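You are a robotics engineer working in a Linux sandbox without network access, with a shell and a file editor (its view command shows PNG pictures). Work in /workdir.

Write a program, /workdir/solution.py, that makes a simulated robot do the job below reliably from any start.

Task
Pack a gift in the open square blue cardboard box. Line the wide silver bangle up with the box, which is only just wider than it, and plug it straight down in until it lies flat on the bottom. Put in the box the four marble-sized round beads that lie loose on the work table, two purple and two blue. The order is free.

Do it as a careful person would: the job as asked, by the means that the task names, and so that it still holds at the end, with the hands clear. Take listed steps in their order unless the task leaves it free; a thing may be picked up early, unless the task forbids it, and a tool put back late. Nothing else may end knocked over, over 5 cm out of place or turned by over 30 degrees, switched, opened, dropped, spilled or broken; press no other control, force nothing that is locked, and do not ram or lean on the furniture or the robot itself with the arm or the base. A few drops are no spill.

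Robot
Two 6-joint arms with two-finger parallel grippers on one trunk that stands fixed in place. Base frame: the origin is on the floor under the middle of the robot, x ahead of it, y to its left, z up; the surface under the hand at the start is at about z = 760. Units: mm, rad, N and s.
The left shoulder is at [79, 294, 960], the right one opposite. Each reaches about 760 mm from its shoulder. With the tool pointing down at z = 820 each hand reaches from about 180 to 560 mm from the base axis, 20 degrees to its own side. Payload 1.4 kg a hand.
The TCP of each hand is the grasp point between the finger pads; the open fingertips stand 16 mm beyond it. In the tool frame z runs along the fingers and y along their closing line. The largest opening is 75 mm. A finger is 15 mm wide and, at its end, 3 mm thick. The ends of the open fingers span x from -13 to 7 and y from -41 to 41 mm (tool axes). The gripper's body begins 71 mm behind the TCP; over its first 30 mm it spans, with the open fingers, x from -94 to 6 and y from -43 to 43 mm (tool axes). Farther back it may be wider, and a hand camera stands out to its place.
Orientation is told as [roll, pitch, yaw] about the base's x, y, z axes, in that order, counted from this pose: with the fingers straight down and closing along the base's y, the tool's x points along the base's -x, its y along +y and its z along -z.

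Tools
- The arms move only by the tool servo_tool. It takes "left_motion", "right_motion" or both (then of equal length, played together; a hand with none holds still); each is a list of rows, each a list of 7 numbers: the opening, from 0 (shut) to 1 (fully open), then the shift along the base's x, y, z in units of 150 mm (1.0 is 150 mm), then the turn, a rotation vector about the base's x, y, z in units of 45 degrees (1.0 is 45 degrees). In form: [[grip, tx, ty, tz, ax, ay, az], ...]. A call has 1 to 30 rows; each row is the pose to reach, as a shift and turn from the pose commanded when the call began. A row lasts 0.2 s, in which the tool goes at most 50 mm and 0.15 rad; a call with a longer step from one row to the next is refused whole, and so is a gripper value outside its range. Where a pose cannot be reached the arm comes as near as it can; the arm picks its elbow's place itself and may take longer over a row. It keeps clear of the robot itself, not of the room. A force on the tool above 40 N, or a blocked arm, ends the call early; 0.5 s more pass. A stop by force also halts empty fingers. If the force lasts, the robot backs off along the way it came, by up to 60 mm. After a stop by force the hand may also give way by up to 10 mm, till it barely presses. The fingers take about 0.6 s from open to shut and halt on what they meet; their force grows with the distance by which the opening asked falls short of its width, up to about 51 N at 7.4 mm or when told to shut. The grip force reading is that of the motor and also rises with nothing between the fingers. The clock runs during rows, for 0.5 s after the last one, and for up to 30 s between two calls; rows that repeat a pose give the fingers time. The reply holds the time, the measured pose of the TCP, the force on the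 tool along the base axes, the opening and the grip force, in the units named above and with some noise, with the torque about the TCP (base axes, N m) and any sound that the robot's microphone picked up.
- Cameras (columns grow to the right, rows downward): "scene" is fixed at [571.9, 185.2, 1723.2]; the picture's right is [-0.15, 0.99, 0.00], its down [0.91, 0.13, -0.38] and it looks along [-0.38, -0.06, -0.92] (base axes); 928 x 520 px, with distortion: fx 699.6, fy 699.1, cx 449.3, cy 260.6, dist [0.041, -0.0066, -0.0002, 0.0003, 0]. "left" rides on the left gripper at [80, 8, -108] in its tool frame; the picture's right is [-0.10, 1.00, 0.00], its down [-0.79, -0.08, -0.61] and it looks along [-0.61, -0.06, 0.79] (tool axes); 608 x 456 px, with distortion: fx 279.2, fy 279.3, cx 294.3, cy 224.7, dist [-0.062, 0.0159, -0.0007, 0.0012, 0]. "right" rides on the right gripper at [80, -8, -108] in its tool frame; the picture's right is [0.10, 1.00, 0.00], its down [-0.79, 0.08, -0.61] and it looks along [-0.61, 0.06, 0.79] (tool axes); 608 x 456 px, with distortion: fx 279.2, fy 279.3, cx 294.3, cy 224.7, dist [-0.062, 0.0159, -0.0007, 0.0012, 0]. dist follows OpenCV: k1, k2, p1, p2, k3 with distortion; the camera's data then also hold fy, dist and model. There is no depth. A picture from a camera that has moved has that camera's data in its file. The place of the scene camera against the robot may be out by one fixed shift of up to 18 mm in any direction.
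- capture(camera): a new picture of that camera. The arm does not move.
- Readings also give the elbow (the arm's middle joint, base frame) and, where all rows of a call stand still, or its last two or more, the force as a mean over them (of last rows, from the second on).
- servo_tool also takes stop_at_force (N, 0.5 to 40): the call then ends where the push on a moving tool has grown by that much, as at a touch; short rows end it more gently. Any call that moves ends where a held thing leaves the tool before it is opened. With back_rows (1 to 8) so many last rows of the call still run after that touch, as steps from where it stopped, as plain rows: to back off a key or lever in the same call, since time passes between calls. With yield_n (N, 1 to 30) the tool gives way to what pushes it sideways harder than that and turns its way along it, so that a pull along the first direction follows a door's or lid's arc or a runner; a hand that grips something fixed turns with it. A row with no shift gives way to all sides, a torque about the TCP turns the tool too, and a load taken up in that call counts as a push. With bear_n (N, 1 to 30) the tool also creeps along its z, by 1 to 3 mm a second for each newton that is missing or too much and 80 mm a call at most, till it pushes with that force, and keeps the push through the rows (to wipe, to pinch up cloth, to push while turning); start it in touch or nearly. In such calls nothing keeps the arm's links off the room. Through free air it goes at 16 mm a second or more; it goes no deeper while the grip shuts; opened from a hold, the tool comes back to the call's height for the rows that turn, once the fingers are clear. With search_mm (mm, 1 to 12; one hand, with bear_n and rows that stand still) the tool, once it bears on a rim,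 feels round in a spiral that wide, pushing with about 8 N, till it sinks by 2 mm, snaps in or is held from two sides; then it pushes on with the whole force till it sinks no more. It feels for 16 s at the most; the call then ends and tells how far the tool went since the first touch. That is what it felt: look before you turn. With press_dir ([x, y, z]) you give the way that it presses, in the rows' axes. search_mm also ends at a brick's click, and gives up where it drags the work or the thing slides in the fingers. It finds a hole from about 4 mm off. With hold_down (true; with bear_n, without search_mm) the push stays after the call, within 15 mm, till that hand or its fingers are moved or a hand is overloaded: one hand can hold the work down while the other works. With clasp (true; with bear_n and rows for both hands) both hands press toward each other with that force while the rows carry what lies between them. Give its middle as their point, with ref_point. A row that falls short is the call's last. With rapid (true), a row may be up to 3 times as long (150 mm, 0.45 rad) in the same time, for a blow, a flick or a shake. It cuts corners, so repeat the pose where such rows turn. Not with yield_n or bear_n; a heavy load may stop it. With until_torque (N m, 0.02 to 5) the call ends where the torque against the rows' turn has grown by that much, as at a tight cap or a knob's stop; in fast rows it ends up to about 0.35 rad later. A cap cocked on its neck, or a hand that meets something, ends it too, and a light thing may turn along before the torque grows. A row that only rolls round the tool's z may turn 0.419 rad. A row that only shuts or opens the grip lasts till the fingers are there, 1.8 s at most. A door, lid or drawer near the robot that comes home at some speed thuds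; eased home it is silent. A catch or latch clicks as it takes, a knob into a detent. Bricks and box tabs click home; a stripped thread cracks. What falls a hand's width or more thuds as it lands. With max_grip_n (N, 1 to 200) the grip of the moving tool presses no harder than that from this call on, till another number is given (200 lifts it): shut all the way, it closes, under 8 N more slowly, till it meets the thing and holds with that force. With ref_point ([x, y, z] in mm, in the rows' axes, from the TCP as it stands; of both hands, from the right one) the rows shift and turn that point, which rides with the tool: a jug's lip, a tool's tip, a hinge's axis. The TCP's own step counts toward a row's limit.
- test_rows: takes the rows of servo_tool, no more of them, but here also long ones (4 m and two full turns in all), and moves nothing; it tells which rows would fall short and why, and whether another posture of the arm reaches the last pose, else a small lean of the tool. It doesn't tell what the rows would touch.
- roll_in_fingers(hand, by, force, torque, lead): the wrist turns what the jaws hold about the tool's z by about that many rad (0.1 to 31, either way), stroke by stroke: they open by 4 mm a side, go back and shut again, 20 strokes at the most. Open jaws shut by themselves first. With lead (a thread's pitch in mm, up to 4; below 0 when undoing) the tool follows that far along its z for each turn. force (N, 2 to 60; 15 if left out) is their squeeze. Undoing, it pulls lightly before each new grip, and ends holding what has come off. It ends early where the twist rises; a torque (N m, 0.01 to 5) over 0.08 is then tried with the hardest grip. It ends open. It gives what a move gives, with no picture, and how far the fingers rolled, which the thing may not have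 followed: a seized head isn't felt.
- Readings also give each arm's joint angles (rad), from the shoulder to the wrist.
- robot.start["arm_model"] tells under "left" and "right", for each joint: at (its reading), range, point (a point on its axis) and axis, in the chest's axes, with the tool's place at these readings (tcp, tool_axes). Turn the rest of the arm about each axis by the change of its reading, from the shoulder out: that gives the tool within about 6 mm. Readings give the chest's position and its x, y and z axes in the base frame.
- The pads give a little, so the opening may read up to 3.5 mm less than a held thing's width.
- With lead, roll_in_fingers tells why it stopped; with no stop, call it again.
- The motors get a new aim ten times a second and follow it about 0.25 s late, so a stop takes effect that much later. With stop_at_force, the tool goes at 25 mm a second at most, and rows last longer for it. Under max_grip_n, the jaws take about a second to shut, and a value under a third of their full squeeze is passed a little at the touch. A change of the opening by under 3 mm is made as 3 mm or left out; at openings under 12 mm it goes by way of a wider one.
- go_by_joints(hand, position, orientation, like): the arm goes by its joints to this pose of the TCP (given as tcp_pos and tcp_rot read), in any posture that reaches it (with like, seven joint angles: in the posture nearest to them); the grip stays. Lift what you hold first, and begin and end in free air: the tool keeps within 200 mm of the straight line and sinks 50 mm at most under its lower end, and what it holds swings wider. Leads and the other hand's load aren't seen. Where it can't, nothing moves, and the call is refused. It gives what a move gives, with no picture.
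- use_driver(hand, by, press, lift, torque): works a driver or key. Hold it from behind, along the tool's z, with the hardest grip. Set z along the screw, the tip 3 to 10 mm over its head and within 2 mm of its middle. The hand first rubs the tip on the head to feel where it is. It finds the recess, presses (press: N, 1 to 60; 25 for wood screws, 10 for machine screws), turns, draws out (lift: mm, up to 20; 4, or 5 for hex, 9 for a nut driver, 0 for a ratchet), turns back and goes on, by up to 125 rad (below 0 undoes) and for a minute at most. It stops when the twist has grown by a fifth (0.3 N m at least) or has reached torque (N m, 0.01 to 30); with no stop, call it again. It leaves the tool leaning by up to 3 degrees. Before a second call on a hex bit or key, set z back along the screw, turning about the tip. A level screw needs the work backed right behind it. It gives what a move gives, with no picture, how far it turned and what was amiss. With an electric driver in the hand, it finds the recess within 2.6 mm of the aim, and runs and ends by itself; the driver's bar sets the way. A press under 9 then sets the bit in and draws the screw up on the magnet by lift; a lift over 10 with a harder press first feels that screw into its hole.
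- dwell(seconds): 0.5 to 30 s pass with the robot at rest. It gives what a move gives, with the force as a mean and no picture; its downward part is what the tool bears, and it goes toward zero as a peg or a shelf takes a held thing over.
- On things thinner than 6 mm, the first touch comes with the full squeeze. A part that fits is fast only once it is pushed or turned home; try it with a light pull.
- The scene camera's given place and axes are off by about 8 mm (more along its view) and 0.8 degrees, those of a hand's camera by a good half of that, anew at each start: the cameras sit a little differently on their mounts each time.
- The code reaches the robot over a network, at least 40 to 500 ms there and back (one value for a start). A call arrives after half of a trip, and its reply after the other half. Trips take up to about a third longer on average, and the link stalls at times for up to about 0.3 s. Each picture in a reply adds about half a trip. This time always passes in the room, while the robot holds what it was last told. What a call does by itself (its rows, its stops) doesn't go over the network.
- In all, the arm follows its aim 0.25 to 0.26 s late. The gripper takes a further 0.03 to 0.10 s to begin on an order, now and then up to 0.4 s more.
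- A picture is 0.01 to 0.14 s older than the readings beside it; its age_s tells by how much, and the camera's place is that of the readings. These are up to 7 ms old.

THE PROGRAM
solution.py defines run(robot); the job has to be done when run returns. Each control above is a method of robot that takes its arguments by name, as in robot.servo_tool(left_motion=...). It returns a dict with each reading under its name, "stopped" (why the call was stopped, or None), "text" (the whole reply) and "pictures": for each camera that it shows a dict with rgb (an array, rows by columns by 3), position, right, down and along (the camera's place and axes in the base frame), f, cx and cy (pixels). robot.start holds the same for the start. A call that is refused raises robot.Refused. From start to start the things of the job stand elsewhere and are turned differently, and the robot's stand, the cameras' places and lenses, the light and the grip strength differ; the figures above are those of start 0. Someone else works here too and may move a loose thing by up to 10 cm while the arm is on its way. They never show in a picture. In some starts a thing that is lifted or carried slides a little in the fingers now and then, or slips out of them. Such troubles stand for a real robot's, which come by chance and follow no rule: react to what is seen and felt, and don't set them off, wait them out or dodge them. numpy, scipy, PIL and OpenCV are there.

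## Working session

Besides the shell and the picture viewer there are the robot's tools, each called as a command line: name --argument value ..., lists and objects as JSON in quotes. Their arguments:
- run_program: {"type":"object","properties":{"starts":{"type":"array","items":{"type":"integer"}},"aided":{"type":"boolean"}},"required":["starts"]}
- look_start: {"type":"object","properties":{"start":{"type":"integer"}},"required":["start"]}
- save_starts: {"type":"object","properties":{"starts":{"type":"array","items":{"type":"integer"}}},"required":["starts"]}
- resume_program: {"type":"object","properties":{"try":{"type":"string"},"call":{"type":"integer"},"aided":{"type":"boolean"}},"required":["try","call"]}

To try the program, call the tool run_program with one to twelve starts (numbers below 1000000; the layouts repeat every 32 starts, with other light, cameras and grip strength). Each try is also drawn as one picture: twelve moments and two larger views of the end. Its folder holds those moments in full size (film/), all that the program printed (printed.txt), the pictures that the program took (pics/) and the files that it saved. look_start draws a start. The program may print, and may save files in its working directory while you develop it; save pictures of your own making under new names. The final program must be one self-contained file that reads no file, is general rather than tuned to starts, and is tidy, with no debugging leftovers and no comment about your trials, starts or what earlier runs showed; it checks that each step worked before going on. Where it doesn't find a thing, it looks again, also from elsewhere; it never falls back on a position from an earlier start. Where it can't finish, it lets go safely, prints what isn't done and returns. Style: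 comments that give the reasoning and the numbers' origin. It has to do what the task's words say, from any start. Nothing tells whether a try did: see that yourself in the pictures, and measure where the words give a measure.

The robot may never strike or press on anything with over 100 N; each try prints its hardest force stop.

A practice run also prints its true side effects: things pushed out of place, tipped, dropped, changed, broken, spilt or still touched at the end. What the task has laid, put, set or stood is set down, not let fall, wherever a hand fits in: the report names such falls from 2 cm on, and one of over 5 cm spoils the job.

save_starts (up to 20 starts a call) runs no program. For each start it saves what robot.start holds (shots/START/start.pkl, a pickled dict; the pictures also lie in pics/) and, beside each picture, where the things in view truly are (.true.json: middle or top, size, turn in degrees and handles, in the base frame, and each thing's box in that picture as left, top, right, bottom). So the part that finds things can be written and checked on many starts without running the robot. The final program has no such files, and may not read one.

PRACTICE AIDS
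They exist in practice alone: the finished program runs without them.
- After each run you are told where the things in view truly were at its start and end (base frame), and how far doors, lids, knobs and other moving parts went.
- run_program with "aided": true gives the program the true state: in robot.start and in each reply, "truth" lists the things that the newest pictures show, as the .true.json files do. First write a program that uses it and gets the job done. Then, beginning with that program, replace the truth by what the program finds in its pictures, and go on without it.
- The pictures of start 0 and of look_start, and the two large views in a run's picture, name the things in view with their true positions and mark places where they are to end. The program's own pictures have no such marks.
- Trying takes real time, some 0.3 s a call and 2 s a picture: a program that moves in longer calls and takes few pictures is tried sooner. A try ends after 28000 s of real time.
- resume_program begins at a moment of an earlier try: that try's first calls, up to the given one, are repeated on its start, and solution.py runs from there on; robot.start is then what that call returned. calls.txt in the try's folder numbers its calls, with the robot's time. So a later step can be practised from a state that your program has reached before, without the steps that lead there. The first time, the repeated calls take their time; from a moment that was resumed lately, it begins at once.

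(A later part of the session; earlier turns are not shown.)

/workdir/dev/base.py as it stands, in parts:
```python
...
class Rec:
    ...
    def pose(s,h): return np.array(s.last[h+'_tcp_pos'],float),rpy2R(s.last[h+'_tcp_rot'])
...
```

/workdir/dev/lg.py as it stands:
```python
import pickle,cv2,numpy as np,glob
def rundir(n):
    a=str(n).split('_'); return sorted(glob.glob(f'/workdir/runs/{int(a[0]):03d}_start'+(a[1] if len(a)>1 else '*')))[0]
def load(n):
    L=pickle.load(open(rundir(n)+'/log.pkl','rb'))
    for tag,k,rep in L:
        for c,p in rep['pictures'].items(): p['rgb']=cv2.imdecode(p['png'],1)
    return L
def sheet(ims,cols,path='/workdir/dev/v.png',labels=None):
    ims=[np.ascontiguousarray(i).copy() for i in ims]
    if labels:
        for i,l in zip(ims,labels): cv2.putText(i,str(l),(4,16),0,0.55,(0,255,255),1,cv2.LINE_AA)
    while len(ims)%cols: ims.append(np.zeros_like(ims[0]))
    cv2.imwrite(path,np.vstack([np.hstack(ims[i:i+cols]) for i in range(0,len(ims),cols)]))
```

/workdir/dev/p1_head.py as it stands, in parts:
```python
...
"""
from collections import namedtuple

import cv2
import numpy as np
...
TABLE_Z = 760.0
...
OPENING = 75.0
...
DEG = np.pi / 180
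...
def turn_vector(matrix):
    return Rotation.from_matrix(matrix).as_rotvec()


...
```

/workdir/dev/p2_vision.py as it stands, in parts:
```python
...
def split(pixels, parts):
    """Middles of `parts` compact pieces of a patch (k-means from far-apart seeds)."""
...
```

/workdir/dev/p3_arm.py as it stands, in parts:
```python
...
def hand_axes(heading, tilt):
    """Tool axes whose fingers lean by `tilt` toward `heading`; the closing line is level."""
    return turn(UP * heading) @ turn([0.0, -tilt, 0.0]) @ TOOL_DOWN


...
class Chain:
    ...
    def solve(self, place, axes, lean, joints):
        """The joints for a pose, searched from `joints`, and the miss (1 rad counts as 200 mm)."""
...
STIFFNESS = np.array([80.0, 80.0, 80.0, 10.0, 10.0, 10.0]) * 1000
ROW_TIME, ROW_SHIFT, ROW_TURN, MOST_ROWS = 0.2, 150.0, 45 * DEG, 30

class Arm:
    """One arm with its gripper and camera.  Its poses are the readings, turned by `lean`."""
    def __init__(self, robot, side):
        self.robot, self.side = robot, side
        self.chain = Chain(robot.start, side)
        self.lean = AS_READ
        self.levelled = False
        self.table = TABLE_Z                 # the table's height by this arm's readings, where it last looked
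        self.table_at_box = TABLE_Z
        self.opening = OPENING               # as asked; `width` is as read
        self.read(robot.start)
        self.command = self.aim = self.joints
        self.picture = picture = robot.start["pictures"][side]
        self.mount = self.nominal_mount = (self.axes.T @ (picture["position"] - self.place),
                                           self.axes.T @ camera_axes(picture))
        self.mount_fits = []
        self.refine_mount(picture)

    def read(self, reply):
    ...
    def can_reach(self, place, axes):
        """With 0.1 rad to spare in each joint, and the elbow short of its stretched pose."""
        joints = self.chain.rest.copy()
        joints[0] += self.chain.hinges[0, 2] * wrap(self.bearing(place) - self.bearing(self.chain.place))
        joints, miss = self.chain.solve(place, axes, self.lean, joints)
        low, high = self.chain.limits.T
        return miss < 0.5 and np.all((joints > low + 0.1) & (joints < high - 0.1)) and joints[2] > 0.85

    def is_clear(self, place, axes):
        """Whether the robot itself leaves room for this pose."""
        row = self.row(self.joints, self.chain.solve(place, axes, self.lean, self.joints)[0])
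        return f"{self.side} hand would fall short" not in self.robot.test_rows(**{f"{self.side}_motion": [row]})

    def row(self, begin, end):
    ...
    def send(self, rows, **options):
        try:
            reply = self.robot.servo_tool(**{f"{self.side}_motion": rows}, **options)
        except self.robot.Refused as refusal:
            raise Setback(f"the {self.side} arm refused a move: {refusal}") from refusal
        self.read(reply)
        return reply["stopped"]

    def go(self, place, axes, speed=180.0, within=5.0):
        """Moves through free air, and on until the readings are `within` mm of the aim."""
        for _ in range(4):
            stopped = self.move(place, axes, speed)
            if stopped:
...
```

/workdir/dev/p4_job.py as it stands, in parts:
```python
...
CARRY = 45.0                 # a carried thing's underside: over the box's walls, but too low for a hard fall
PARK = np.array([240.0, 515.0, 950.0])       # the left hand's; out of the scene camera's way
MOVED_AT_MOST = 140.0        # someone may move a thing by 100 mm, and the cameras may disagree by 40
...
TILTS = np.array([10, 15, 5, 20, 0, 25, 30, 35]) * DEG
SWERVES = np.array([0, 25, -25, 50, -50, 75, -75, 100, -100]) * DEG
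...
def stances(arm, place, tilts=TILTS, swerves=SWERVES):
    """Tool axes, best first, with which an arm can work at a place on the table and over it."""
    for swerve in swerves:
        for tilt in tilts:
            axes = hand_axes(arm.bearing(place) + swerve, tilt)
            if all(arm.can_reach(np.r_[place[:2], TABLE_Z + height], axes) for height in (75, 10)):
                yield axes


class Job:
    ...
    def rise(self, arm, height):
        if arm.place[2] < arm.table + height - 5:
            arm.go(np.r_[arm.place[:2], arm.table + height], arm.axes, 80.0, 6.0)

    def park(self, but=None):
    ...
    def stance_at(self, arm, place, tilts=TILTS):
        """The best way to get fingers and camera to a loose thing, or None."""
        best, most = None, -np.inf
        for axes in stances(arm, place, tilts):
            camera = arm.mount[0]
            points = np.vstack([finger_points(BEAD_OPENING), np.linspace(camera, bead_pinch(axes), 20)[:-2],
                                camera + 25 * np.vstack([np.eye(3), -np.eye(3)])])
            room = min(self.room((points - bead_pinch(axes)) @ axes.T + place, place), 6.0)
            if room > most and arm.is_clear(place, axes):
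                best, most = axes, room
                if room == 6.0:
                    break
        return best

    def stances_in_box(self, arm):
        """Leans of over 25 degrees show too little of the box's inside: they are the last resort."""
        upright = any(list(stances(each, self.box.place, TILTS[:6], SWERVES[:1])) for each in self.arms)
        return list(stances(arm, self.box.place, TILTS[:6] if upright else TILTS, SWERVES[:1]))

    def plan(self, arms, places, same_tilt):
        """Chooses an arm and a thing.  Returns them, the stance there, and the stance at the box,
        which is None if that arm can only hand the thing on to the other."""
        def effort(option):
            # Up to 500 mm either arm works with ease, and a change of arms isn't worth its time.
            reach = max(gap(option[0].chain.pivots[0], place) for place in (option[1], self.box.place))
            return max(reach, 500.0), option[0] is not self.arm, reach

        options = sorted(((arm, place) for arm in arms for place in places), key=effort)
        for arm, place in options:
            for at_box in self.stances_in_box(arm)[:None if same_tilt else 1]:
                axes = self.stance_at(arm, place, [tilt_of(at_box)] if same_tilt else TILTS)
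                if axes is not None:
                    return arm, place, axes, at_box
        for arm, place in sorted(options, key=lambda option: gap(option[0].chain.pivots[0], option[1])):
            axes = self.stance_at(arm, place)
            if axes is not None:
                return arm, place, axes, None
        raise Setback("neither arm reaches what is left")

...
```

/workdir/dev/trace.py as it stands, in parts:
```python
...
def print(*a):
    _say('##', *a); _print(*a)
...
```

```bash
cd /workdir/dev && grep -n "##" ../runs/031_start75/trace.txt | head -5; n=$(grep -B3 -m1 "## the bead doesn't" ../runs/031_start75/trace.txt | grep -o '^\[[0-9]*' | tail -1 | tr -d '['); echo $n; python3 tt.py 31_75 $((n-62)) $((n+26)) | cut -c1-230
```

```text
129:## the bead doesn't get down to the box's floor
270:## a bead isn't where it was seen
276:## the left arm can't get to [240. 515. 950.]
282:## the left arm can't get to [240. 515. 950.]
288:## the left arm can't get to [240. 515. 950.]
97
[35] t=59 l press moved [5.7 -3.8 10.2] turned [-1.5 -1 0.3] F [-0.7, 2.4, 2.6] [0.03, -0.02, -0.01] w 49.6
[36] t=60 l press moved [0.9 0.3 0.8] turned [-0 -0.2 0.3] F [0.5, -2.2, -2.2] [-0.06, 0.06, -0.01] w 49.6
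[37] t=61 l opening 33 -> 33.7 force 0.1 moved [-0.2 0.5 -0.9] F [-0.2, 0.2, -1.2]
[38] t=63 l to [313.3 -82.5 828.3] rpy [-1.1 -10.6 -54.5] err [0.7 0.2 0.3] F [0.1, 0.7, -3.1] w 33.7
[39] t=64 l opening 75 -> 75.0 force 0.1 moved [0.2 -0.7 2.5] F [0.7, 0.2, -2.1]
[40] t=65 l to [320.2 -91.4 856.1] rpy [0 -10 -56.4] err [0.9 -1.6 5.9] F [1.7, -1.2, 1.2] w 75.0
[41] t=66 l to [320.2 -91.4 856.1] rpy [0 -10 -56.4] err [0.5 1.6 -2] F [-2.3, 4.7, -0.1] w 75.0
[42] left TRUE  | Box [317.1 -85.3 765.8] yaw 37.4 lean [1 -0.6] 0.94 |  | Ring [318.3 -85.5 787.2] lean [-1 0.6] 0.89
[45] t=68 l opening 34 -> 33.7 force 0.1 moved [-0.1 -0.1 0.1] F [-2.4, 2.9, -0.3]
[46] t=71 l to [255 284.8 849.6] rpy [0 -10 -4.4] err [-1.6 -1.9 0.5] F [2.7, -2.2, -0.5] w 33.7
[47] left TRUE  | Bead [259.5 302 773.8] | Bead [408.2 -99.3 773.8]
[48] t=73 l to [257.9 302.2 806.7] rpy [0 -10 -4.4] err [-0.8 -0.6 0] F [-2.1, 0.4, 2.8] w 33.7
[49] left TRUE  | Bead [256.6 302 773.8]
[50] t=75 l to [255.1 302.1 790.7] rpy [0 -10 -4.4] err [-1 1.1 0.4] F [0.4, -0.8, 1.5] w 33.7
[51] t=76 l to [255.1 302.1 774.7] rpy [0 -10 -4.4] err [-0.3 1.9 2.6] F [-1.2, -0.6, 8.1] w 33.7
[52] t=77 l to [255.1 302.1 766.7] rpy [0 -10 -4.4] err [-0.3 2 10.5] F [-1.6, -0.5, 11.1] w 33.7
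[54] left TRUE  | Bead [257.3 301.8 770.9]
[55] t=79 l to [255.7 301.9 787.8] rpy [0 -10 -4.4] err [3.7 1.3 7.3] F [1.8, 1.9, -1.5] w 33.7
[56] t=81 l to [255.7 301.9 771.8] rpy [0 -10 -4.4] err [-1 0.9 5.7] F [-1.3, 0.4, 3.2] w 33.7
[57] t=82 l to [255.7 301.9 763.8] rpy [0 -10 -4.4] err [-1.1 0.5 13.4] F [-2.9, 0.4, 11.5] w 33.5
[59] left TRUE  | Bead [253.3 302.3 775.5]
[60] t=85 l opening 0 -> 14.0 force 17.2 moved [1.6 0.7 0.8] F [1.8, -0.5, 0.2]
[61] t=86 l to [249.7 302.6 829.3] rpy [0 -10 -4.4] err [-0.1 -0.1 10.2] F [-0.2, 0.4, -2.1] w 14.0
[62] t=87 l to [249.7 302.6 829.3] rpy [0 -10 -4.4] err [-1.1 0.5 1.4] F [-0.2, -1.5, 1.3] w 14.0
[63] t=92 l to [316.6 -83.2 827.6] rpy [0 -10 -56.2] err [1.1 1.2 0.3] F [-6.2, 9.3, 0.5] w 14.0
[64] left TRUE  | Box [316.7 -87.2 764.7] yaw 37.2 lean [-0.7 0.9] 0.99 | 
[65] t=94 l to [321.9 -95.2 811.5] rpy [0 -10 -56.2] err [2.1 0.9 1.8] F [-3.2, 5.5, 0.8] w 14.0
[66] left TRUE  | Box [316 -86.6 765.5] yaw 37.1 lean [0.4 0.3] 0.96
[67] t=96 l to [322.4 -95.3 778.4] rpy [0 -10 -56.2] err [-1.1 1.6 14.8] F [-1.2, 2.3, 6.4] w 14.0
[69] t=98 l to [322.5 -93.3 827.4] rpy [0 -10 -56.2] err [1.1 1.4 -3.8] F [0.8, -2.4, -2.0] w 14.0
[70] t=99 l to [314.4 -83.3 827.4] rpy [0 -10 -56.2] err [-0.6 1.2 -0.5] F [4.2, -5.1, -0.3] w 14.0
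[71] left TRUE  | Box [316.4 -86.8 765.9] yaw 37.0 lean [0.1 0] 0.97 | 
[72] t=100 l to [322.5 -95.8 812.8] rpy [0 -10 -56.2] err [0 -0 2] F [-3.4, 6.4, 0.1] w 14.0
[73] left TRUE  | Box [316.3 -86.7 765.4] yaw 37.1 lean [-0 0.1] 0.96
[74] t=102 l to [322.2 -95.6 778.3] rpy [0 -10 -56.2] err [2.1 -0.6 15.1] F [1.1, -2.7, 6.7] w 14.0
[76] t=105 l to [323.4 -94.4 827.3] rpy [0 -10 -56.2] err [0.6 0.6 -1.7] F [-0.7, 0.6, -2.6] w 14.0
[77] t=106 l to [314.2 -83.6 827.3] rpy [0 -10 -56.2] err [0.5 0.3 -0.5] F [1.6, -3.9, 0.6] w 14.0
[78] left TRUE  | Box [317.1 -86.2 765.9] yaw 37.1 lean [0.2 -0.1] 1.00 | 
[79] t=107 l to [323.3 -95.2 812.8] rpy [0 -10 -56.2] err [-0.3 1.8 2.6] F [-4.6, 7.2, 0.2] w 14.0
[80] left TRUE  | Box [318.5 -84.9 765.4] yaw 37.4 lean [-0.2 -0] 0.97
[81] t=110 l to [324.2 -93.9 778.2] rpy [0 -10 -56.2] err [-0.2 -1.7 15] F [-4.2, 5.7, 6.1] w 14.0
[83] t=112 l to [324.2 -97.1 827.2] rpy [0 -10 -56.2] err [-1.1 0.7 -2.8] F [0.6, -0.1, -3.3] w 14.0
[84] t=113 l to [316.2 -81.9 827.2] rpy [0 -10 -56.2] err [0.5 0.1 0.5] F [3.7, -6.7, -0.3] w 14.0
[85] left TRUE  | Box [318.9 -85.3 766] yaw 37.5 lean [-0.3 0.1] 0.99 | 
[86] t=114 l to [324.6 -94.2 812.8] rpy [0 -10 -56.2] err [0.3 -1.5 2.6] F [-4.9, 6.2, 0.6] w 14.0
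[87] left TRUE  | Box [317.6 -85.5 765.4] yaw 37.3 lean [0.3 -0.2] 0.95
[88] t=116 l to [323.8 -94.6 778.2] rpy [0 -10 -56.2] err [-0 -0.6 15] F [1.7, -1.8, 7.3] w 14.0
[90] t=119 l to [323.6 -94.8 827.2] rpy [0 -10 -56.2] err [-0.3 -0.6 -2.3] F [-0.2, 2.3, -2.4] w 14.0
[91] t=120 l to [315.8 -82.6 827.2] rpy [0 -10 -56.2] err [1.1 0.3 0.4] F [6.0, -8.8, -0.9] w 14.0
[92] left TRUE  | Box [318.8 -85.7 766.4] yaw 37.3 lean [0.1 0.2] 0.97 | 
[93] t=121 l to [324.9 -94.5 813.2] rpy [0 -10 -56.2] err [-0.4 -2.1 2.4] F [-0.3, -0.9, 0.2] w 14.0
[94] left TRUE  | Box [317.6 -86.1 765.6] yaw 37.1 lean [-0.1 0] 0.94
[95] t=123 l to [323.5 -95 778.5] rpy [0 -10 -56.2] err [0.8 0.1 14.7] F [1.3, -3.7, 8.4] w 14.0
[97] t=126 l to [324.6 -95.1 827.5] rpy [0 -10 -56.2] err [-1.2 0.8 -2.2] F [0.9, -0.2, -1.4] w 14.0
## the bead doesn't get down to the box's floor
[98] t=127 l to [323.4 -94.3 827.5] rpy [-0 -10 -56.4] err [-0.7 0.9 0.3] F [0.0, 0.5, -2.7] w 14.0
[99] t=132 l to [249.7 302.6 827.5] rpy [0 -10 -4.4] err [0.4 -2.5 2.3] F [-0.7, 0.2, -0.1] w 14.0
[100] t=134 l to [249.7 302.6 794.5] rpy [0 -10 -4.4] err [-1.4 -0.8 0.1] F [-0.2, -0.1, 2.5] w 14.0
[101] t=135 l to [249.7 302.6 774.5] rpy [0 -10 -4.4] err [1.6 -0.2 8.6] F [-3.1, -1.5, 17.3] w 14.4
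[103] t=138 l opening 18 -> 18.4 force 0.0 moved [-0.2 0.2 0] F [-1.5, 1.2, -0.7]
[104] t=140 l to [251.8 301.5 828.6] rpy [-0.3 -9.9 -4.3] err [-0 0.7 0.8] F [-2.5, 0.3, -3.6] w 18.4
[105] t=142 l to [240 515 950] rpy [0 0 50] err [1.4 -0.8 1.1] F [-2.5, -3.7, -1.1] w 18.4
[106] scene TRUE  | Box [322.9 -59.3 748.4] yaw 39.6 lean [0.2 0.1] 1.00 |  | Bead [438 -102.5 768] | Bead [346.8 -227 768] | Bead [291.9 -144.4 768] | Bead [263.5 311.8 768]
[108] t=147 r to [322.9 -59.3 838.4] rpy [-0 -10 42.5] err [-0.2 0.4 -1.5] F [-4.5, -4.9, 0.8] w 75.0
[109] right TRUE  | Box [316.8 -85.3 760.2] yaw 39.3 lean [3.7 2.6] 0.97 | 
[110] t=148 r to [321.9 -81.8 848.7] rpy [0 -10 39.8] err [2.7 -0.4 2.9] F [-3.8, -1.5, -1.2] w 75.0
[111] right TRUE  | Box [323.2 -83.1 757.8] yaw 39.0 lean [-0.6 -0.4] 0.99 | 
[113] t=150 r opening 34 -> 34.2 force 0.0 moved [0.4 -0.3 0.1] F [0.9, 1.3, -0.8]
[114] t=152 r to [344.5 -251.9 841.7] rpy [0 -10 9.6] err [-0.4 -1.7 -1.6] F [4.2, 0.4, -0.9] w 34.2
[115] right TRUE  | Bead [290.7 -169.8 766.1] | Bead [345.6 -253.4 766.1] | Bead [437 -129.9 766.1]
[116] t=154 r to [344.1 -253.7 799.1] rpy [0 -10 9.6] err [-1.2 -1.4 -0.8] F [0.1, 0.4, 1.1] w 34.2
[117] right TRUE  | Bead [290.3 -170.9 766.1] | Bead [345 -253.3 766.1]
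[118] t=155 r to [343.5 -253.6 783.1] rpy [0 -10 9.6] err [0.1 0.5 -1.1] F [-0.3, -0.1, 2.2] w 34.2
[119] t=156 r to [343.5 -253.6 767.1] rpy [0 -10 9.6] err [-0.2 0.3 6.5] F [-0.9, -0.8, 8.4] w 34.2
[121] right TRUE  | Bead [289.9 -168.9 764.9] | Bead [345.9 -251.5 764.9]
[122] t=159 r opening 0 -> 14.8 force 16.4 moved [-0 0.1 -0.1] F [-1.9, 0.1, 0.9]
[123] t=161 r to [343 -252 818.9] rpy [0 -10 9.6] err [2.2 1.3 1.1] F [-0.2, -0.1, -1.8] w 14.8
```

```bash
cd /workdir/dev && sed -n 258,280p ../runs/031_start75/trace.txt | cut -c1-210; python3 show.py 31_75 54 59 64 66 -n 2 && cp v.png v0.png
```

```text
     find_beads Bead [255.6 301.6 775.1] (0.0s)
[199] t=245 l to [254.  301.7 792. ] rpy [  0.  -10.   -4.5] d [4.5 0.2 8.2] err [-3.6 -0.   7.4] [0.1 0.9 0. ] F [0.3, -1.0, -4.5] w 34.3  
[200] t=246 l to [254.  301.7 776. ] rpy [  0.  -10.   -4.5] d [  3.6   0.  -23.4] err [-1.2 -0.1  8. ] [-0.   0.9 -0. ] F [0.8, 0.0, 1.9] w 34.3  
[201] t=248 l to [254.  301.7 768. ] rpy [  0.  -10.   -4.5] d [  1.2   0.1 -16. ] err [-1.9 -0.6  9.5] [-0.   0.9 -0.2] F [0.6, 0.6, 6.1] w 34.3  
[203] capture left
     find_beads Bead [253.8 300.7 774.8] (0.0s)
[204] t=250 l to [252.2 300.9 791.7] rpy [  0.  -10.   -4.5] d [5.1 0.4 8.2] err [-4.7 -0.6  8. ] [0.1 1.2 0.1] F [0.3, 0.7, -2.9] w 34.3  
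[205] t=252 l to [252.2 300.9 775.7] rpy [  0.  -10.   -4.5] d [  4.7   0.6 -24. ] err [-2.  -0.6  9.6] [0.  0.8 0. ] F [0.5, 0.9, 2.1] w 34.3  
[206] t=253 l to [252.2 300.9 767.7] rpy [  0.  -10.   -4.5] d [  2.    0.6 -17.6] err [-2.4 -0.3  9.4] [-0.1  1.   0.1] F [2.6, -0.2, 3.7] w 34.3  
[207] t=255 l to [252.2 300.9 759.7] rpy [  0.  -10.   -4.5] d [  2.4   0.3 -17.4] err [-4.9  0.  16.8] [0.1 1.6 0.1] F [-1.1, -0.6, 9.5] w 34.3  
[209] capture left
     find_beads  (0.0s)
## a bead isn't where it was seen
[210] t=257 l to [240.9 300.4 834.4] rpy [-0.2 -7.1 -4.5] d [ 0.   0.  46.3] err [-1.6 -0.3 -5.7] [-0.1  0.7 -0. ] F [0.0, 0.6, -2.3] w 34.3  
[211] t=258 l to [240. 515. 950.] rpy [ 0.  0. 50.] d [  0.7 214.9 121.3] err [  -0.7 -214.9 -121.3] [  2.3  -6.3 -54.5] F [0.5, 0.9, -2.6] w 34.3  
[212] t=258 l to [240. 515. 950.] rpy [ 0.  0. 50.] d [  0.7 214.9 121.3] err [  -0.7 -214.9 -121.3] [  2.3  -6.3 -54.5] F [0.3, 1.3, -1.7] w 34.3  
[213] t=259 l to [240. 515. 950.] rpy [ 0.  0. 50.] d [  0.7 214.9 121.3] err [  -0.7 -214.9 -121.3] [  2.3  -6.3 -54.5] F [0.1, 2.0, -2.0] w 34.3  
[214] t=260 l to [240. 515. 950.] rpy [ 0.  0. 50.] d [  0.7 214.9 121.3] err [  -0.7 -214.9 -121.3] [  2.3  -6.3 -54.5] F [0.5, 0.7, -2.5] w 34.3  
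## the left arm can't get to [240. 515. 950.]
[215] t=261 l to [239.3 300.1 834.4] rpy [-0.3 -6.4 -4.5] d [0.  0.  5.7] err [ 0.   0.  -5.7] [0. 0. 0.] F [-0.5, 0.2, -1.8] w 34.3  
[216] t=261 l to [240. 515. 950.] rpy [ 0.  0. 50.] d [  0.7 214.9 121.3] err [  -0.6 -214.4 -121.2] [  2.3  -6.3 -54.3] F [-0.4, 0.5, -2.4] w 34.3  
[217] t=262 l to [240. 515. 950.] rpy [ 0.  0. 50.] d [  0.6 214.4 121.2] err [  -0.6 -214.6 -121.2] [  2.3  -6.3 -54.3] F [-0.3, -0.1, -2.6] w 34.3  
[218] t=263 l to [240. 515. 950.] rpy [ 0.  0. 50.] d [  0.6 214.6 121.2] err [  -0.6 -214.6 -121.2] [  2.3  -6.3 -54.3] F [0.8, -0.2, -2.1] w 34.3  
```

View /workdir/dev/v0.png

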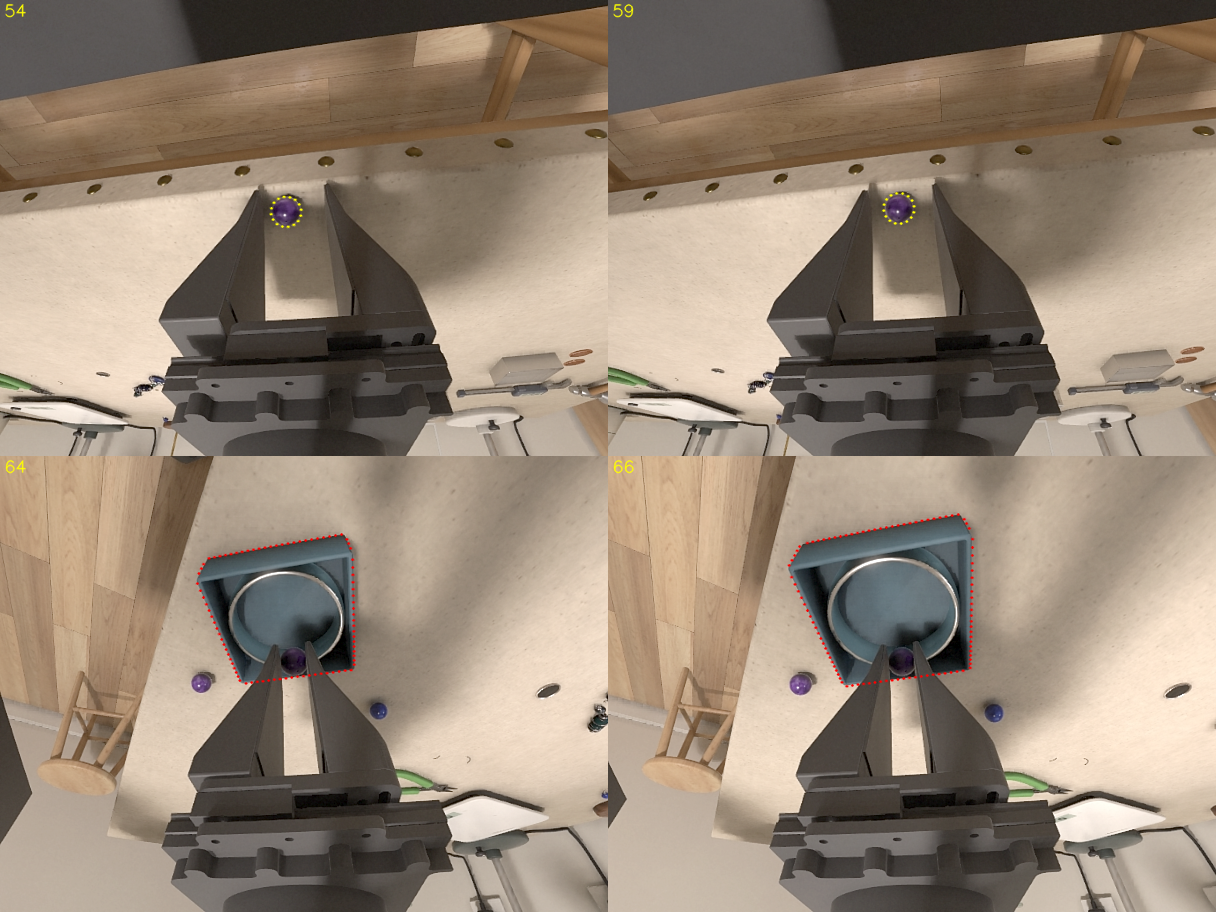

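```bash
cd /workdir/dev && cat > txt.py <<'EOF'
import sys,pickle,numpy as np,re
from lg import rundir
np.set_printoptions(precision=3,suppress=True,linewidth=200)
L=pickle.load(open(rundir(sys.argv[1])+'/trace.pkl','rb'))['log']
want=set(map(int,sys.argv[2:]))
for e in L[1:]:
    if e[1] in want and e[0]=='servo_tool':
        side='left' if 'left_motion' in e[2] else 'right'
        rows=np.array(e[2][side+'_motion']); r=e[3]
        extra=[l for l in r['text'].split('\n') if not re.match(r'(left_|right_|t:|chest)',l)]
        print(e[1],'t',r['t'],'rows',len(rows),'last',(rows[-1,1:4]*150).round(1),(rows[-1,4:]*45).round(1),'pos',r[side+'_tcp_pos'],'q',r[side+'_joint angles'],'stopped',r['stopped'],'|',' '.join(extra)[:330])
if 0 in want:
    m=L[0][1]['arm_model']['left']; print(np.array(m['range']).T, np.array(m['point']))
EOF
python3 txt.py 31_75 0 50 51 52 53 55 56 57 58 61 199 201 202 204 207 208 210 211 212 215
```

```text
50 t 74.6 rows 3 last [ -2.9   0.1 -15.9] [-0.1 -0.1 -0. ] pos [254.1, 303.2, 791.2] q [0.005, 0.03, 0.0, 2.625, 0.312, 1.578, -0.072] stopped None | left joints allow a turn about the tool's z of: [1.92, -2.094]
51 t 76.2 rows 5 last [ -0.3   0.  -15.9] [0. 0. 0.] pos [254.8, 304.0, 777.4] q [0.002, 0.093, 0.0, 2.642, 0.23, 1.576, -0.075] stopped None | left joints allow a turn about the tool's z of: [1.92, -2.094]
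52 t 77.1 rows 3 last [-0.1 -1.3 -7.9] [-0.1  0.   0.1] pos [254.8, 304.1, 777.3] q [0.002, 0.093, 0.0, 2.642, 0.23, 1.576, -0.075] stopped None | left hand out of reach, approached as far as the arm can: row 2 (row 2: the arm would meet the robot's body; short by 3.0 mm and 0.0 rad) left joints allow a turn about the tool's z of: [1.92, -2.094]
53 t 77.9 rows 1 last [ 3.8  3.1 13.3] [ 0.6 -0.7  0.1] pos [251.9, 306.2, 779.8] q [-0.009, 0.08, 0.0, 2.639, 0.26, 1.576, -0.082] stopped None | left joints allow a turn about the tool's z of: [1.92, -2.094]
55 t 79.0 rows 2 last [ 4.5 -3.3 13.6] [-0.7 -0.8 -0.1] pos [259.4, 303.2, 795.2] q [0.0, 0.017, 0.0, 2.613, 0.321, 1.571, -0.073] stopped None | left joints allow a turn about the tool's z of: [1.92, -2.094]
56 t 80.6 rows 5 last [ -7.5   0.4 -21.9] [ 0.1  1.5 -0.4] pos [254.7, 302.8, 777.6] q [0.0, 0.087, 0.0, 2.646, 0.232, 1.569, -0.079] stopped None | left joints allow a turn about the tool's z of: [1.92, -2.094]
57 t 81.7 rows 3 last [-0.2 -0.3 -7.9] [-0.1  0.   0.4] pos [254.6, 302.4, 777.3] q [0.005, 0.091, 0.0, 2.646, 0.23, 1.571, -0.077] stopped None | left hand out of reach, approached as far as the arm can: row 3 (row 3: the arm would meet the robot's body; short by 3.0 mm and 0.0 rad) left joints allow a turn about the tool's z of: [1.92, -2.094]
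58 t 82.5 rows 1 last [ 2.9  1.6 16.2] [ 0.4 -0.6 -0.2] pos [249.9, 303.8, 784.4] q [0.0, 0.054, 0.0, 2.641, 0.284, 1.571, -0.084] stopped None | left joints allow a turn about the tool's z of: [1.92, -2.094]
61 t 86.3 rows 5 last [-2.1 -1.  55.3] [-0.4 -0.9  0.2] pos [249.6, 302.5, 839.6] q [0.005, -0.164, 0.0, 2.546, 0.576, 1.574, -0.072] stopped None | left joints allow a turn about the tool's z of: [2.094, -2.269]
199 t 245.0 rows 2 last [-1.6  0.3 15.5] [-0.2 -0.8 -0.2] pos [250.4, 301.7, 799.5] q [0.012, -0.023, 0.0, 2.628, 0.354, 1.576, -0.068] stopped None | left joints allow a turn about the tool's z of: [1.92, -2.094]
201 t 248.1 rows 5 last [-0.1  0.3 -7.9] [ 0.3 -0.   0.2] pos [252.1, 301.1, 777.6] q [0.014, 0.075, 0.0, 2.66, 0.223, 1.574, -0.07] stopped None | left joints allow a turn about the tool's z of: [1.745, -1.92]
202 t 248.9 rows 1 last [ 2.1 -1.1 12.2] [-0.2  0.1 -0.3] pos [247.1, 300.5, 783.5] q [0.016, 0.047, 0.0, 2.655, 0.278, 1.574, -0.07] stopped None | left joints allow a turn about the tool's z of: [1.745, -2.094]
204 t 249.9 rows 2 last [-2.   0.6 15. ] [ 0.1 -0.9  0.6] pos [247.5, 300.3, 799.8] q [0.019, -0.033, 0.0, 2.637, 0.36, 1.578, -0.061] stopped None | left joints allow a turn about the tool's z of: [1.745, -1.92]
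207 t 254.7 rows 5 last [-0.1  1.  -7.9] [ 0.3 -0.   0.1] pos [247.3, 300.9, 776.5] q [0.014, 0.073, 0.0, 2.67, 0.227, 1.576, -0.065] stopped None | left hand out of reach, approached as far as the arm can: row 4 (row 4: the arm would meet the robot's body; short by 3.0 mm and 0.0 rad) left joints allow a turn about the tool's z of: [1.745, -1.92]
208 t 255.4 rows 1 last [-0.8 -1.2 19.3] [-0.1  0.8  0.1] pos [240.9, 300.4, 788.0] q [0.017, 0.019, 0.0, 2.656, 0.318, 1.576, -0.063] stopped None | left joints allow a turn about the tool's z of: [1.745, -1.92]
210 t 256.7 rows 5 last [-3.6 -0.  60.9] [ 0.   0.6 -0. ] pos [239.3, 300.1, 828.5] q [0.019, -0.126, 0.0, 2.571, 0.56, 1.574, -0.061] stopped None | left hand out of reach, approached as far as the arm can: row 3 (row 3: the arm would meet the robot's body; short by 6.0 mm and 0.0 rad) left joints allow a turn about the tool's z of: [2.094, 0.0]
211 t 257.5 rows 11 last [ -3.4 215.3 113.5] [-3.   7.7 54.8] pos [239.3, 300.1, 828.5] q [0.019, -0.126, 0.0, 2.571, 0.56, 1.574, -0.061] stopped None | left hand out of reach, approached as far as the arm can: row 1 (row 1: the arm would meet the robot's body; short by 8.0 mm and 0.052 rad) left joints allow a turn about the tool's z of: [2.094, 0.0]
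212 t 258.3 rows 12 last [-21.7 179.8  96.3] [-2.2  4.7 43.7] pos [239.3, 300.1, 828.5] q [0.019, -0.126, 0.0, 2.571, 0.56, 1.574, -0.061] stopped None | left hand out of reach, approached as far as the arm can: row 1 (row 1: the arm would meet the robot's body; short by 17.0 mm and 0.07 rad) left joints allow a turn about the tool's z of: [2.094, 0.0]
215 t 260.6 rows 3 last [-19.2 -35.4 -14.2] [  0.1  -2.5 -10.9] pos [239.3, 300.1, 828.5] q [0.019, -0.126, 0.0, 2.571, 0.56, 1.574, -0.061] stopped None | left hand out of reach, approached as far as the arm can: row 1 (row 1: the arm would meet the robot's body; short by 22.0 mm and 0.105 rad) left joints allow a turn about the tool's z of: [2.094, 0.0]
[[-2.583 -1.536  0.     0.035 -1.536  0.035 -2.059]
 [ 3.019  2.059  0.     3.054  1.536  3.107  2.059]] [[ 60.  300.  -40.9]
 [ 77.3 310.    0. ]
 [ 77.3 310.    0. ]
 [ 99.9 323.1 262.7]
 [317.9 449.8 256.2]
 [352.3 469.8 182.4]
 [318.1 450.5 146.9]]
```

```bash
cd /workdir/dev && python3 - <<'EOF'
import glob,pickle,re
for f in sorted(glob.glob('../runs/0[123]*/trace.pkl')):
    try: L=pickle.load(open(f,'rb'))['log']
    except Exception as e: continue
    hits=[(e[1],e[3]) for e in L[1:] if e[0]=='servo_tool' and 'out of reach' in e[3]['text']]
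    if hits:
        n,r=hits[0]; side=re.search(r'(\w+) hand out of reach',r['text']).group(1)
        print(f.split('/')[2],len(hits),n,side,r[side+'_tcp_pos'],re.search(r'out of reach.*',r['text']).group(0)[44:150])
EOF
cat > probe_body.py <<'EOF'

def run(robot):
    import re
    arm = Arm(robot, "left")
    for z in (760, 830, 950):
        for bearing in (-50, -20, 0, 30):
            out = []
            for tilt in (0, 10, 20):
                for swerve in (-50, -25, 0, 25, 50):
                    axes = hand_axes((bearing + swerve) * DEG, tilt * DEG)
                    radii = np.arange(300, 130, -10)
                    rows = [np.r_[1, (np.r_[arm.chain.pivots[0, :2] + r * np.array([np.cos(bearing * DEG), np.sin(bearing * DEG)]), z] - arm.place) / 150,
                                  turn_vector(axes @ arm.axes.T) / ROW_TURN].tolist() for r in radii]
                    text = robot.test_rows(left_motion=rows)['text']
                    m = re.search(r'row (\d+)', text)
                    if z == 760 and bearing == 0 and tilt == 10 and swerve == 0: print(text[:600])
                    out.append(f"{radii[int(m.group(1)) - 1] if m and 'left hand would fall short' in text else 0:3d}{'b' if 'body' in text else ' '}")
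                out.append('|')
            print(z, f'{bearing:4d}', *out)
EOF
cat p1_head.py p2_vision.py p3_arm.py p4_job.py probe_body.py > ../solution.py
```

```text
012_start2 9 81 left [355.9, 599.3, 917.1] an: row 2 (row 2: joint 4 at its end (1 is at the shoulder); short by 5.0 mm and 0.035 rad)
020_start43 1 62 left [253.2, 302.2, 777.5] an: row 2 (row 2: the arm would meet the robot's body; short by 4.0 mm and 0.0 rad)
031_start75 112 52 left [254.8, 304.1, 777.3] an: row 2 (row 2: the arm would meet the robot's body; short by 3.0 mm and 0.0 rad)
```

run_program --starts '[11]' --aided true

```text
start 11: the program ran to its end; ended at 19 s after 180 calls; force stops 0; side effects: none; picture: runs/032_start11/film.png
truly, at the start (base frame, mm): silver bangle middle [455.0, 249.0, 769.0], turned 160.0 degrees; gift box middle [333.0, -83.0, 773.0], turned 129.0 degrees; large amethyst bead middle [291.0, -167.0, 768.0], turned -47.0 degrees; large amethyst bead middle [261.0, 299.0, 768.0], turned -91.0 degrees; large lapis bead middle [347.0, -251.0, 768.0], turned -138.0 degrees; large lapis bead middle [440.0, -124.0, 768.0], turned 76.0 degrees; round-nose pliers handle middle [589.0, -215.0, 764.0], turned to -0.0 degrees (shut 17.0, open 0.0); round-nose pliers middle [613.0, -242.0, 764.0], turned 28.0 degrees; round pendant blank middle [566.0, -32.0, 761.0], turned -90.0 degrees; flat-nose pliers middle [607.0, 373.0, 764.0], turned -18.0 degrees; steel bench block middle [590.0, 570.0, 769.0], turned -84.0 degrees; flat-nose pliers handle middle [610.0, 408.0, 764.0], turned to -0.0 degrees (shut 17.0, open 0.0); copper disc middle [565.0, 635.0, 761.0], turned -90.0 degrees; stone bead link middle [639.0, -18.0, 764.0],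 turned 174.0 degrees; peacock pendant middle [588.0, 47.0, 766.0], turned -90.0 degrees; wire-wrapped silk bead middle [626.0, 6.0, 765.0], turned -91.0 degrees
truly, at the end (base frame, mm): silver bangle middle [455.0, 249.0, 769.0], turned 160.0 degrees; gift box middle [333.0, -83.0, 773.0], turned 129.0 degrees; large amethyst bead middle [291.0, -167.0, 768.0], turned -47.0 degrees; large amethyst bead middle [261.0, 299.0, 768.0], turned -91.0 degrees; large lapis bead middle [347.0, -251.0, 768.0], turned -138.0 degrees; large lapis bead middle [440.0, -124.0, 768.0], turned 76.0 degrees; round-nose pliers handle middle [589.0, -215.0, 764.0], turned to -0.0 degrees (shut 17.0, open 0.0); round-nose pliers middle [613.0, -242.0, 764.0], turned 28.0 degrees; round pendant blank middle [566.0, -32.0, 761.0], turned -90.0 degrees; flat-nose pliers middle [607.0, 373.0, 764.0], turned -18.0 degrees; steel bench block middle [590.0, 570.0, 769.0], turned -84.0 degrees; flat-nose pliers handle middle [610.0, 408.0, 764.0], turned to -0.0 degrees (shut 17.0, open 0.0); copper disc middle [565.0, 635.0, 761.0], turned -90.0 degrees; stone bead link middle [639.0, -18.0, 764.0], turned 174.0 degrees; peacock pendant middle [588.0, 47.0, 766.0], turned -90.0 degrees; wire-wrapped silk bead middle [626.0, 6.0, 765.0], turned -91.0 degrees
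truly, parts that move: round-nose pliers handle turns from 17 (shut) to 0 (open) degrees: -0 at the start, -0 to -0 on the way, -0 at the end; flat-nose pliers handle turns from 17 (shut) to 0 (open) degrees: -0 at the start, -0 to -0 on the way, -0 at the end
760  -50 280b 250b 240b 200b 170b | 270b 260b 270b 300b 300b | 270b 260b 300b 300b 300b |
760  -20 170b 160b 140b 140b 140b | 170b 190b 220b 230b 220b | 180b 210b 240b 250b 240b |
left hand would fall short: row 10, 11, 12, 13, 14, 15, 16, 17 (row 10: the arm would meet the robot's body; short by 10.0 mm and 0.0 rad; no clear posture reaches the last pose from here; it does with the tool turned by [0.0, 0.262, 0.0] rad about the base axes)
760    0 150b   0  140b   0  150b | 170b 200b 210b 200b 180b | 180b 220b 230b 230b 200b |
760   30 140b 150b 150b 170b 190b | 200b 250b 240b 200b 190b | 200b 270b 260b 220b 190b |
830  -50 240b 230b 220b 200b 170b | 240b 240b 230b 200b 170b | 230b 240b 230b 210b 180b |
830  -20 160b 150b 160b 150b 140b | 160b 150b 180b 160b 140b | 160b 160b 180b 160b 150b |
830    0 140b   0  160b 150b 140b | 140b   0  180b 160b 140b | 150b   0  180b 160b 150b |
830   30 140b   0  160b 160b 170b | 140b   0  180b 170b 170b | 150b 150b 180b 170b 180b |
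950  -50   0    0    0    0    0  |   0    0    0    0    0  |   0    0  160b   0    0  |
950  -20   0    0    0    0    0  |   0    0    0    0    0  |   0    0  160b   0    0  |
950    0   0    0    0    0    0  |   0    0    0    0    0  |   0    0  150b   0    0  |
950   30   0    0    0    0    0  |   0    0    0    0    0  |   0    0  150b   0    0  |
```

```bash
cd /workdir/dev && cp p3_arm.py p3_v8.py && python3 - <<'EOF'
def edit(f,*pairs):
    s=open(f).read()
    for a,b in pairs:
        assert s.count(a)==1,(f,s.count(a),a)
        s=s.replace(a,b)
    open(f,'w').write(s)
edit('p1_head.py',('from collections import namedtuple\n','from collections import namedtuple\nfrom itertools import islice\n'))
edit('p3_arm.py',
('''        self.opening = OPENING               # as asked; `width` is as read
''','''        self.opening = OPENING               # as asked; `width` is as read
        self.margin = 20.0                   # kept from the robot's body; the map may be off by as much
'''),
('''        """Whether the robot itself leaves room for this pose."""
        row = self.row(self.joints, self.chain.solve(place, axes, self.lean, self.joints)[0])
        return f"{self.side} hand would fall short" not in self.robot.test_rows(**{f"{self.side}_motion": [row]})
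''','''        """Whether the robot's own body leaves room for this pose, and for a command 20 mm lower."""
        if place[0] > CLEAR_X:
            return True
        row = self.row(self.joints, self.chain.solve(place - [self.margin, 0, 20], axes, self.lean, self.joints)[0])
        return f"{self.side} hand would fall short" not in self.robot.test_rows(**{f"{self.side}_motion": [row]})
'''),
('''        self.read(reply)
        return reply["stopped"]
''','''        self.read(reply)
        # A row that falls short ends the call too.  The next try keeps farther from the body.
        if f"{self.side} hand out of reach" in reply["text"]:
            self.margin = min(self.margin + 10, 45.0)
            return "out of reach"
        return reply["stopped"]
'''),
('''ROW_TIME, ROW_SHIFT''','''# The robot's body may be in a hand's way up to the first x at the table, and the second 70 mm over it.
CLEAR_X, CLEAR_X_ABOVE = 360.0, 255.0
ROW_TIME, ROW_SHIFT'''))
edit('p4_job.py',
('PARK = np.array([240.0, 515.0, 950.0])       # the left','PARK = np.array([CLEAR_X_ABOVE, 515.0, 950.0])       # the left'),
('''            if all(arm.can_reach(np.r_[place[:2], TABLE_Z + height], axes) for height in (75, 10)):
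                yield axes
''','''            high, low = (np.r_[place[:2], TABLE_Z + height] for height in (75, 10))
            if arm.can_reach(high, axes) and arm.can_reach(low, axes) and arm.is_clear(low, axes):
                yield axes
'''),
('''        if arm.place[2] < arm.table + height - 5:
            arm.go(np.r_[arm.place[:2], arm.table + height], arm.axes, 80.0, 6.0)
''','''        """Straight up to at least this height; close to the robot's body also away from it."""
        place = np.maximum(arm.place, [CLEAR_X_ABOVE, -np.inf, arm.table + height])
        if np.linalg.norm(place - arm.place) > 5:
            arm.go(place, arm.axes, 80.0, 6.0)
'''),
('''            if room > most and arm.is_clear(place, axes):
''','''            if room > most:
'''),
('''        upright = any(list(stances(each, self.box.place, TILTS[:6], SWERVES[:1])) for each in self.arms)
        return list(stances(arm, self.box.place, TILTS[:6] if upright else TILTS, SWERVES[:1]))
''','''        upright = any(True for each in self.arms for _ in stances(each, self.box.place, TILTS[:6], SWERVES[:1]))
        return stances(arm, self.box.place, TILTS[:6] if upright else TILTS, SWERVES[:1])
'''),
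('''self.stances_in_box(arm)[:None if same_tilt else 1]:''','''islice(self.stances_in_box(arm), None if same_tilt else 1):'''))
EOF
grep -n "PARK = " p4_job.py; python3 - <<'EOF'
import pickle
L=pickle.load(open('/workdir/runs/031_start75/trace.pkl','rb'))['log']
import re
print([l for l in open('/workdir/runs/031_start75/trace.txt') if 'test' in l][:3])
EOF
sed -n '/def sweep/,/raise Missing/p' p4_job.py; grep -n "test_rows" trace.py
```

```text
5:PARK = np.array([CLEAR_X_ABOVE, 515.0, 950.0])       # the left hand's; out of the scene camera's way
['[4] test every row is in reach\n', '[9] test every row is in reach\n', '[43] test every row is in reach\n']
    def sweep(self, notes, name):
        """Looks over the table with the hands' cameras until `notes(view)` finds its thing."""
        for arm, outward in zip(self.arms, (1, -1)):
            self.park(but=arm)
            self.rise(arm, HOVER + BEAD_RADIUS)
            for radius, bearing in ((400, 40), (400, 12), (400, -16), (400, -44), (260, -44), (260, 0), (260, 40)):
                axes = hand_axes(outward * bearing * DEG, 0.0)
                place = np.r_[arm.chain.pivots[0, :2] - radius * axes[:2, 0], TABLE_Z + 150]
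                if arm.is_clear(place, axes):
                    arm.go(place, axes, within=12.0)
                    if notes(arm.look()):
                        return
        raise Missing(f"{name} can't be found")
20:            if name != 'test_rows': _LOG.append((name, s.n, {a: b for a, b in k.items()}, _pack(rep)))
22:            if name == 'test_rows': _say(f'[{s.n}] test', rep['text'][:150])
```

```bash
cd /workdir/dev && cat ../runs/0[23]*/trace.txt | grep -c "test every"; grep -H "\] test" ../runs/0[23]*/trace.txt | grep -v "test every" | cut -c9-210 | head -30
python3 - <<'EOF'
s=open('p3_arm.py').read()
a='''        return f"{self.side} hand would fall short" not in self.robot.test_rows(**{f"{self.side}_motion": [row]})
'''
assert a in s
s=s.replace(a,'''        reply = self.robot.test_rows(**{f"{self.side}_motion": [row]})
        return f"{self.side} hand would fall short" not in reply["text"]
''')
open('p3_arm.py','w').write(s)
EOF
```

```text
664
020_start39/trace.txt:[74] test right hand would fall short: row 1 (row 1: the arm would meet the other arm; short by 66.0 mm and 0.209 rad; no clear posture reaches the last pose fr
020_start39/trace.txt:[75] test right hand would fall short: row 1 (row 1: the arm would meet the other arm; short by 65.0 mm and 0.192 rad; no clear posture reaches the last pose fr
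020_start39/trace.txt:[76] test right hand would fall short: row 1 (row 1: the arm would meet the other arm; short by 68.0 mm and 0.209 rad; no clear posture reaches the last pose fr
020_start39/trace.txt:[77] test right hand would fall short: row 1 (row 1: the arm would meet the other arm; short by 47.0 mm and 0.14 rad; no clear posture reaches the last pose fro
020_start39/trace.txt:[78] test right hand would fall short: row 1 (row 1: the arm would meet the other arm; short by 69.0 mm and 0.209 rad; no clear posture reaches the last pose fr
020_start39/trace.txt:[79] test right hand would fall short: row 1 (row 1: the arm would meet the other arm; short by 22.0 mm and 0.07 rad; no clear posture reaches the last pose fro
020_start39/trace.txt:[80] test right hand would fall short: row 1 (row 1: the arm would meet the other arm; short by 5.0 mm and 0.017 rad; no clear posture reaches the last pose fro
020_start43/trace.txt:[149] test left hand would fall short: row 1 (row 1: the arm would meet the robot's body; short by 10.0 mm and 0.035 rad; no clear posture reaches the last pose 
020_start43/trace.txt:[150] test left hand would fall short: row 1 (row 1: the arm would meet the robot's body; short by 22.0 mm and 0.07 rad; no clear posture reaches the last pose f
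020_start43/trace.txt:[156] test left hand would fall short: row 1 (row 1: the arm would meet the robot's body; short by 6.0 mm and 0.017 rad; no clear posture reaches the last pose f
020_start43/trace.txt:[157] test left hand would fall short: row 1 (row 1: the arm would meet the robot's body; short by 52.0 mm and 0.122 rad; no clear posture reaches the last pose 
026_start70/trace.txt:[77] test right hand would fall short: row 1 (row 1: the arm would meet the other arm; short by 19.0 mm and 0.052 rad; no clear posture reaches the last pose fr
031_start76/trace.txt:[69] test right hand would fall short: row 1 (row 1: the arm would meet the other arm; short by 61.0 mm and 0.209 rad; no clear posture reaches the last pose fr
031_start76/trace.txt:[70] test right hand would fall short: row 1 (row 1: the arm would meet the other arm; short by 59.0 mm and 0.192 rad; no clear posture reaches the last pose fr
031_start76/trace.txt:[71] test right hand would fall short: row 1 (row 1: the arm would meet the other arm; short by 75.0 mm and 0.262 rad; no clear posture reaches the last pose fr
031_start76/trace.txt:[72] test right hand would fall short: row 1 (row 1: the arm would meet the other arm; short by 57.0 mm and 0.192 rad; no clear posture reaches the last pose fr
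031_start76/trace.txt:[73] test right hand would fall short: row 1 (row 1: the arm would meet the other arm; short by 85.0 mm and 0.279 rad; no clear posture reaches the last pose fr
031_start76/trace.txt:[74] test right hand would fall short: row 1 (row 1: the arm would meet the other arm; short by 52.0 mm and 0.175 rad; no clear posture reaches the last pose fr
031_start76/trace.txt:[75] test right hand would fall short: row 1 (row 1: the arm would meet the other arm; short by 32.0 mm and 0.105 rad; no clear posture reaches the last pose fr
031_start76/trace.txt:[76] test right hand would fall short: row 1 (row 1: the arm would meet the other arm; short by 26.0 mm and 0.087 rad; no clear posture reaches the last pose fr
031_start76/trace.txt:[77] test right hand would fall short: row 1 (row 1: the arm would meet the other arm; short by 71.0 mm and 0.314 rad; no clear posture reaches the last pose fr
031_start76/trace.txt:[78] test right hand would fall short: row 1 (row 1: the arm would meet the other arm; short by 62.0 mm and 0.279 rad; no clear posture reaches the last pose fr
031_start76/trace.txt:[79] test right hand would fall short: row 1 (row 1: the arm would meet the other arm; short by 82.0 mm and 0.349 rad; no clear posture reaches the last pose fr
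031_start76/trace.txt:[80] test right hand would fall short: row 1 (row 1: the arm would meet the other arm; short by 53.0 mm and 0.227 rad; no clear posture reaches the last pose fr
031_start76/trace.txt:[81] test right hand would fall short: row 1 (row 1: the arm would meet the other arm; short by 97.0 mm and 0.419 rad; no clear posture reaches the last pose fr
031_start76/trace.txt:[82] test right hand would fall short: row 1 (row 1: the arm would meet the other arm; short by 42.0 mm and 0.192 rad; no clear posture reaches the last pose fr
031_start76/trace.txt:[83] test right hand would fall short: row 1 (row 1: the arm would meet the other arm; short by 23.0 mm and 0.105 rad; no clear posture reaches the last pose fr
031_start76/trace.txt:[84] test right hand would fall short: row 1 (row 1: the arm would meet the other arm; short by 8.0 mm and 0.035 rad; no clear posture reaches the last pose fro
031_start76/trace.txt:[85] test right hand would fall short: row 1 (row 1: the arm would meet the other arm; short by 53.0 mm and 0.122 rad; no clear posture reaches the last pose fr
031_start76/trace.txt:[86] test right hand would fall short: row 1 (row 1: the arm would meet the other arm; short by 58.0 mm and 0.14 rad; no clear posture reaches the last pose fro
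```

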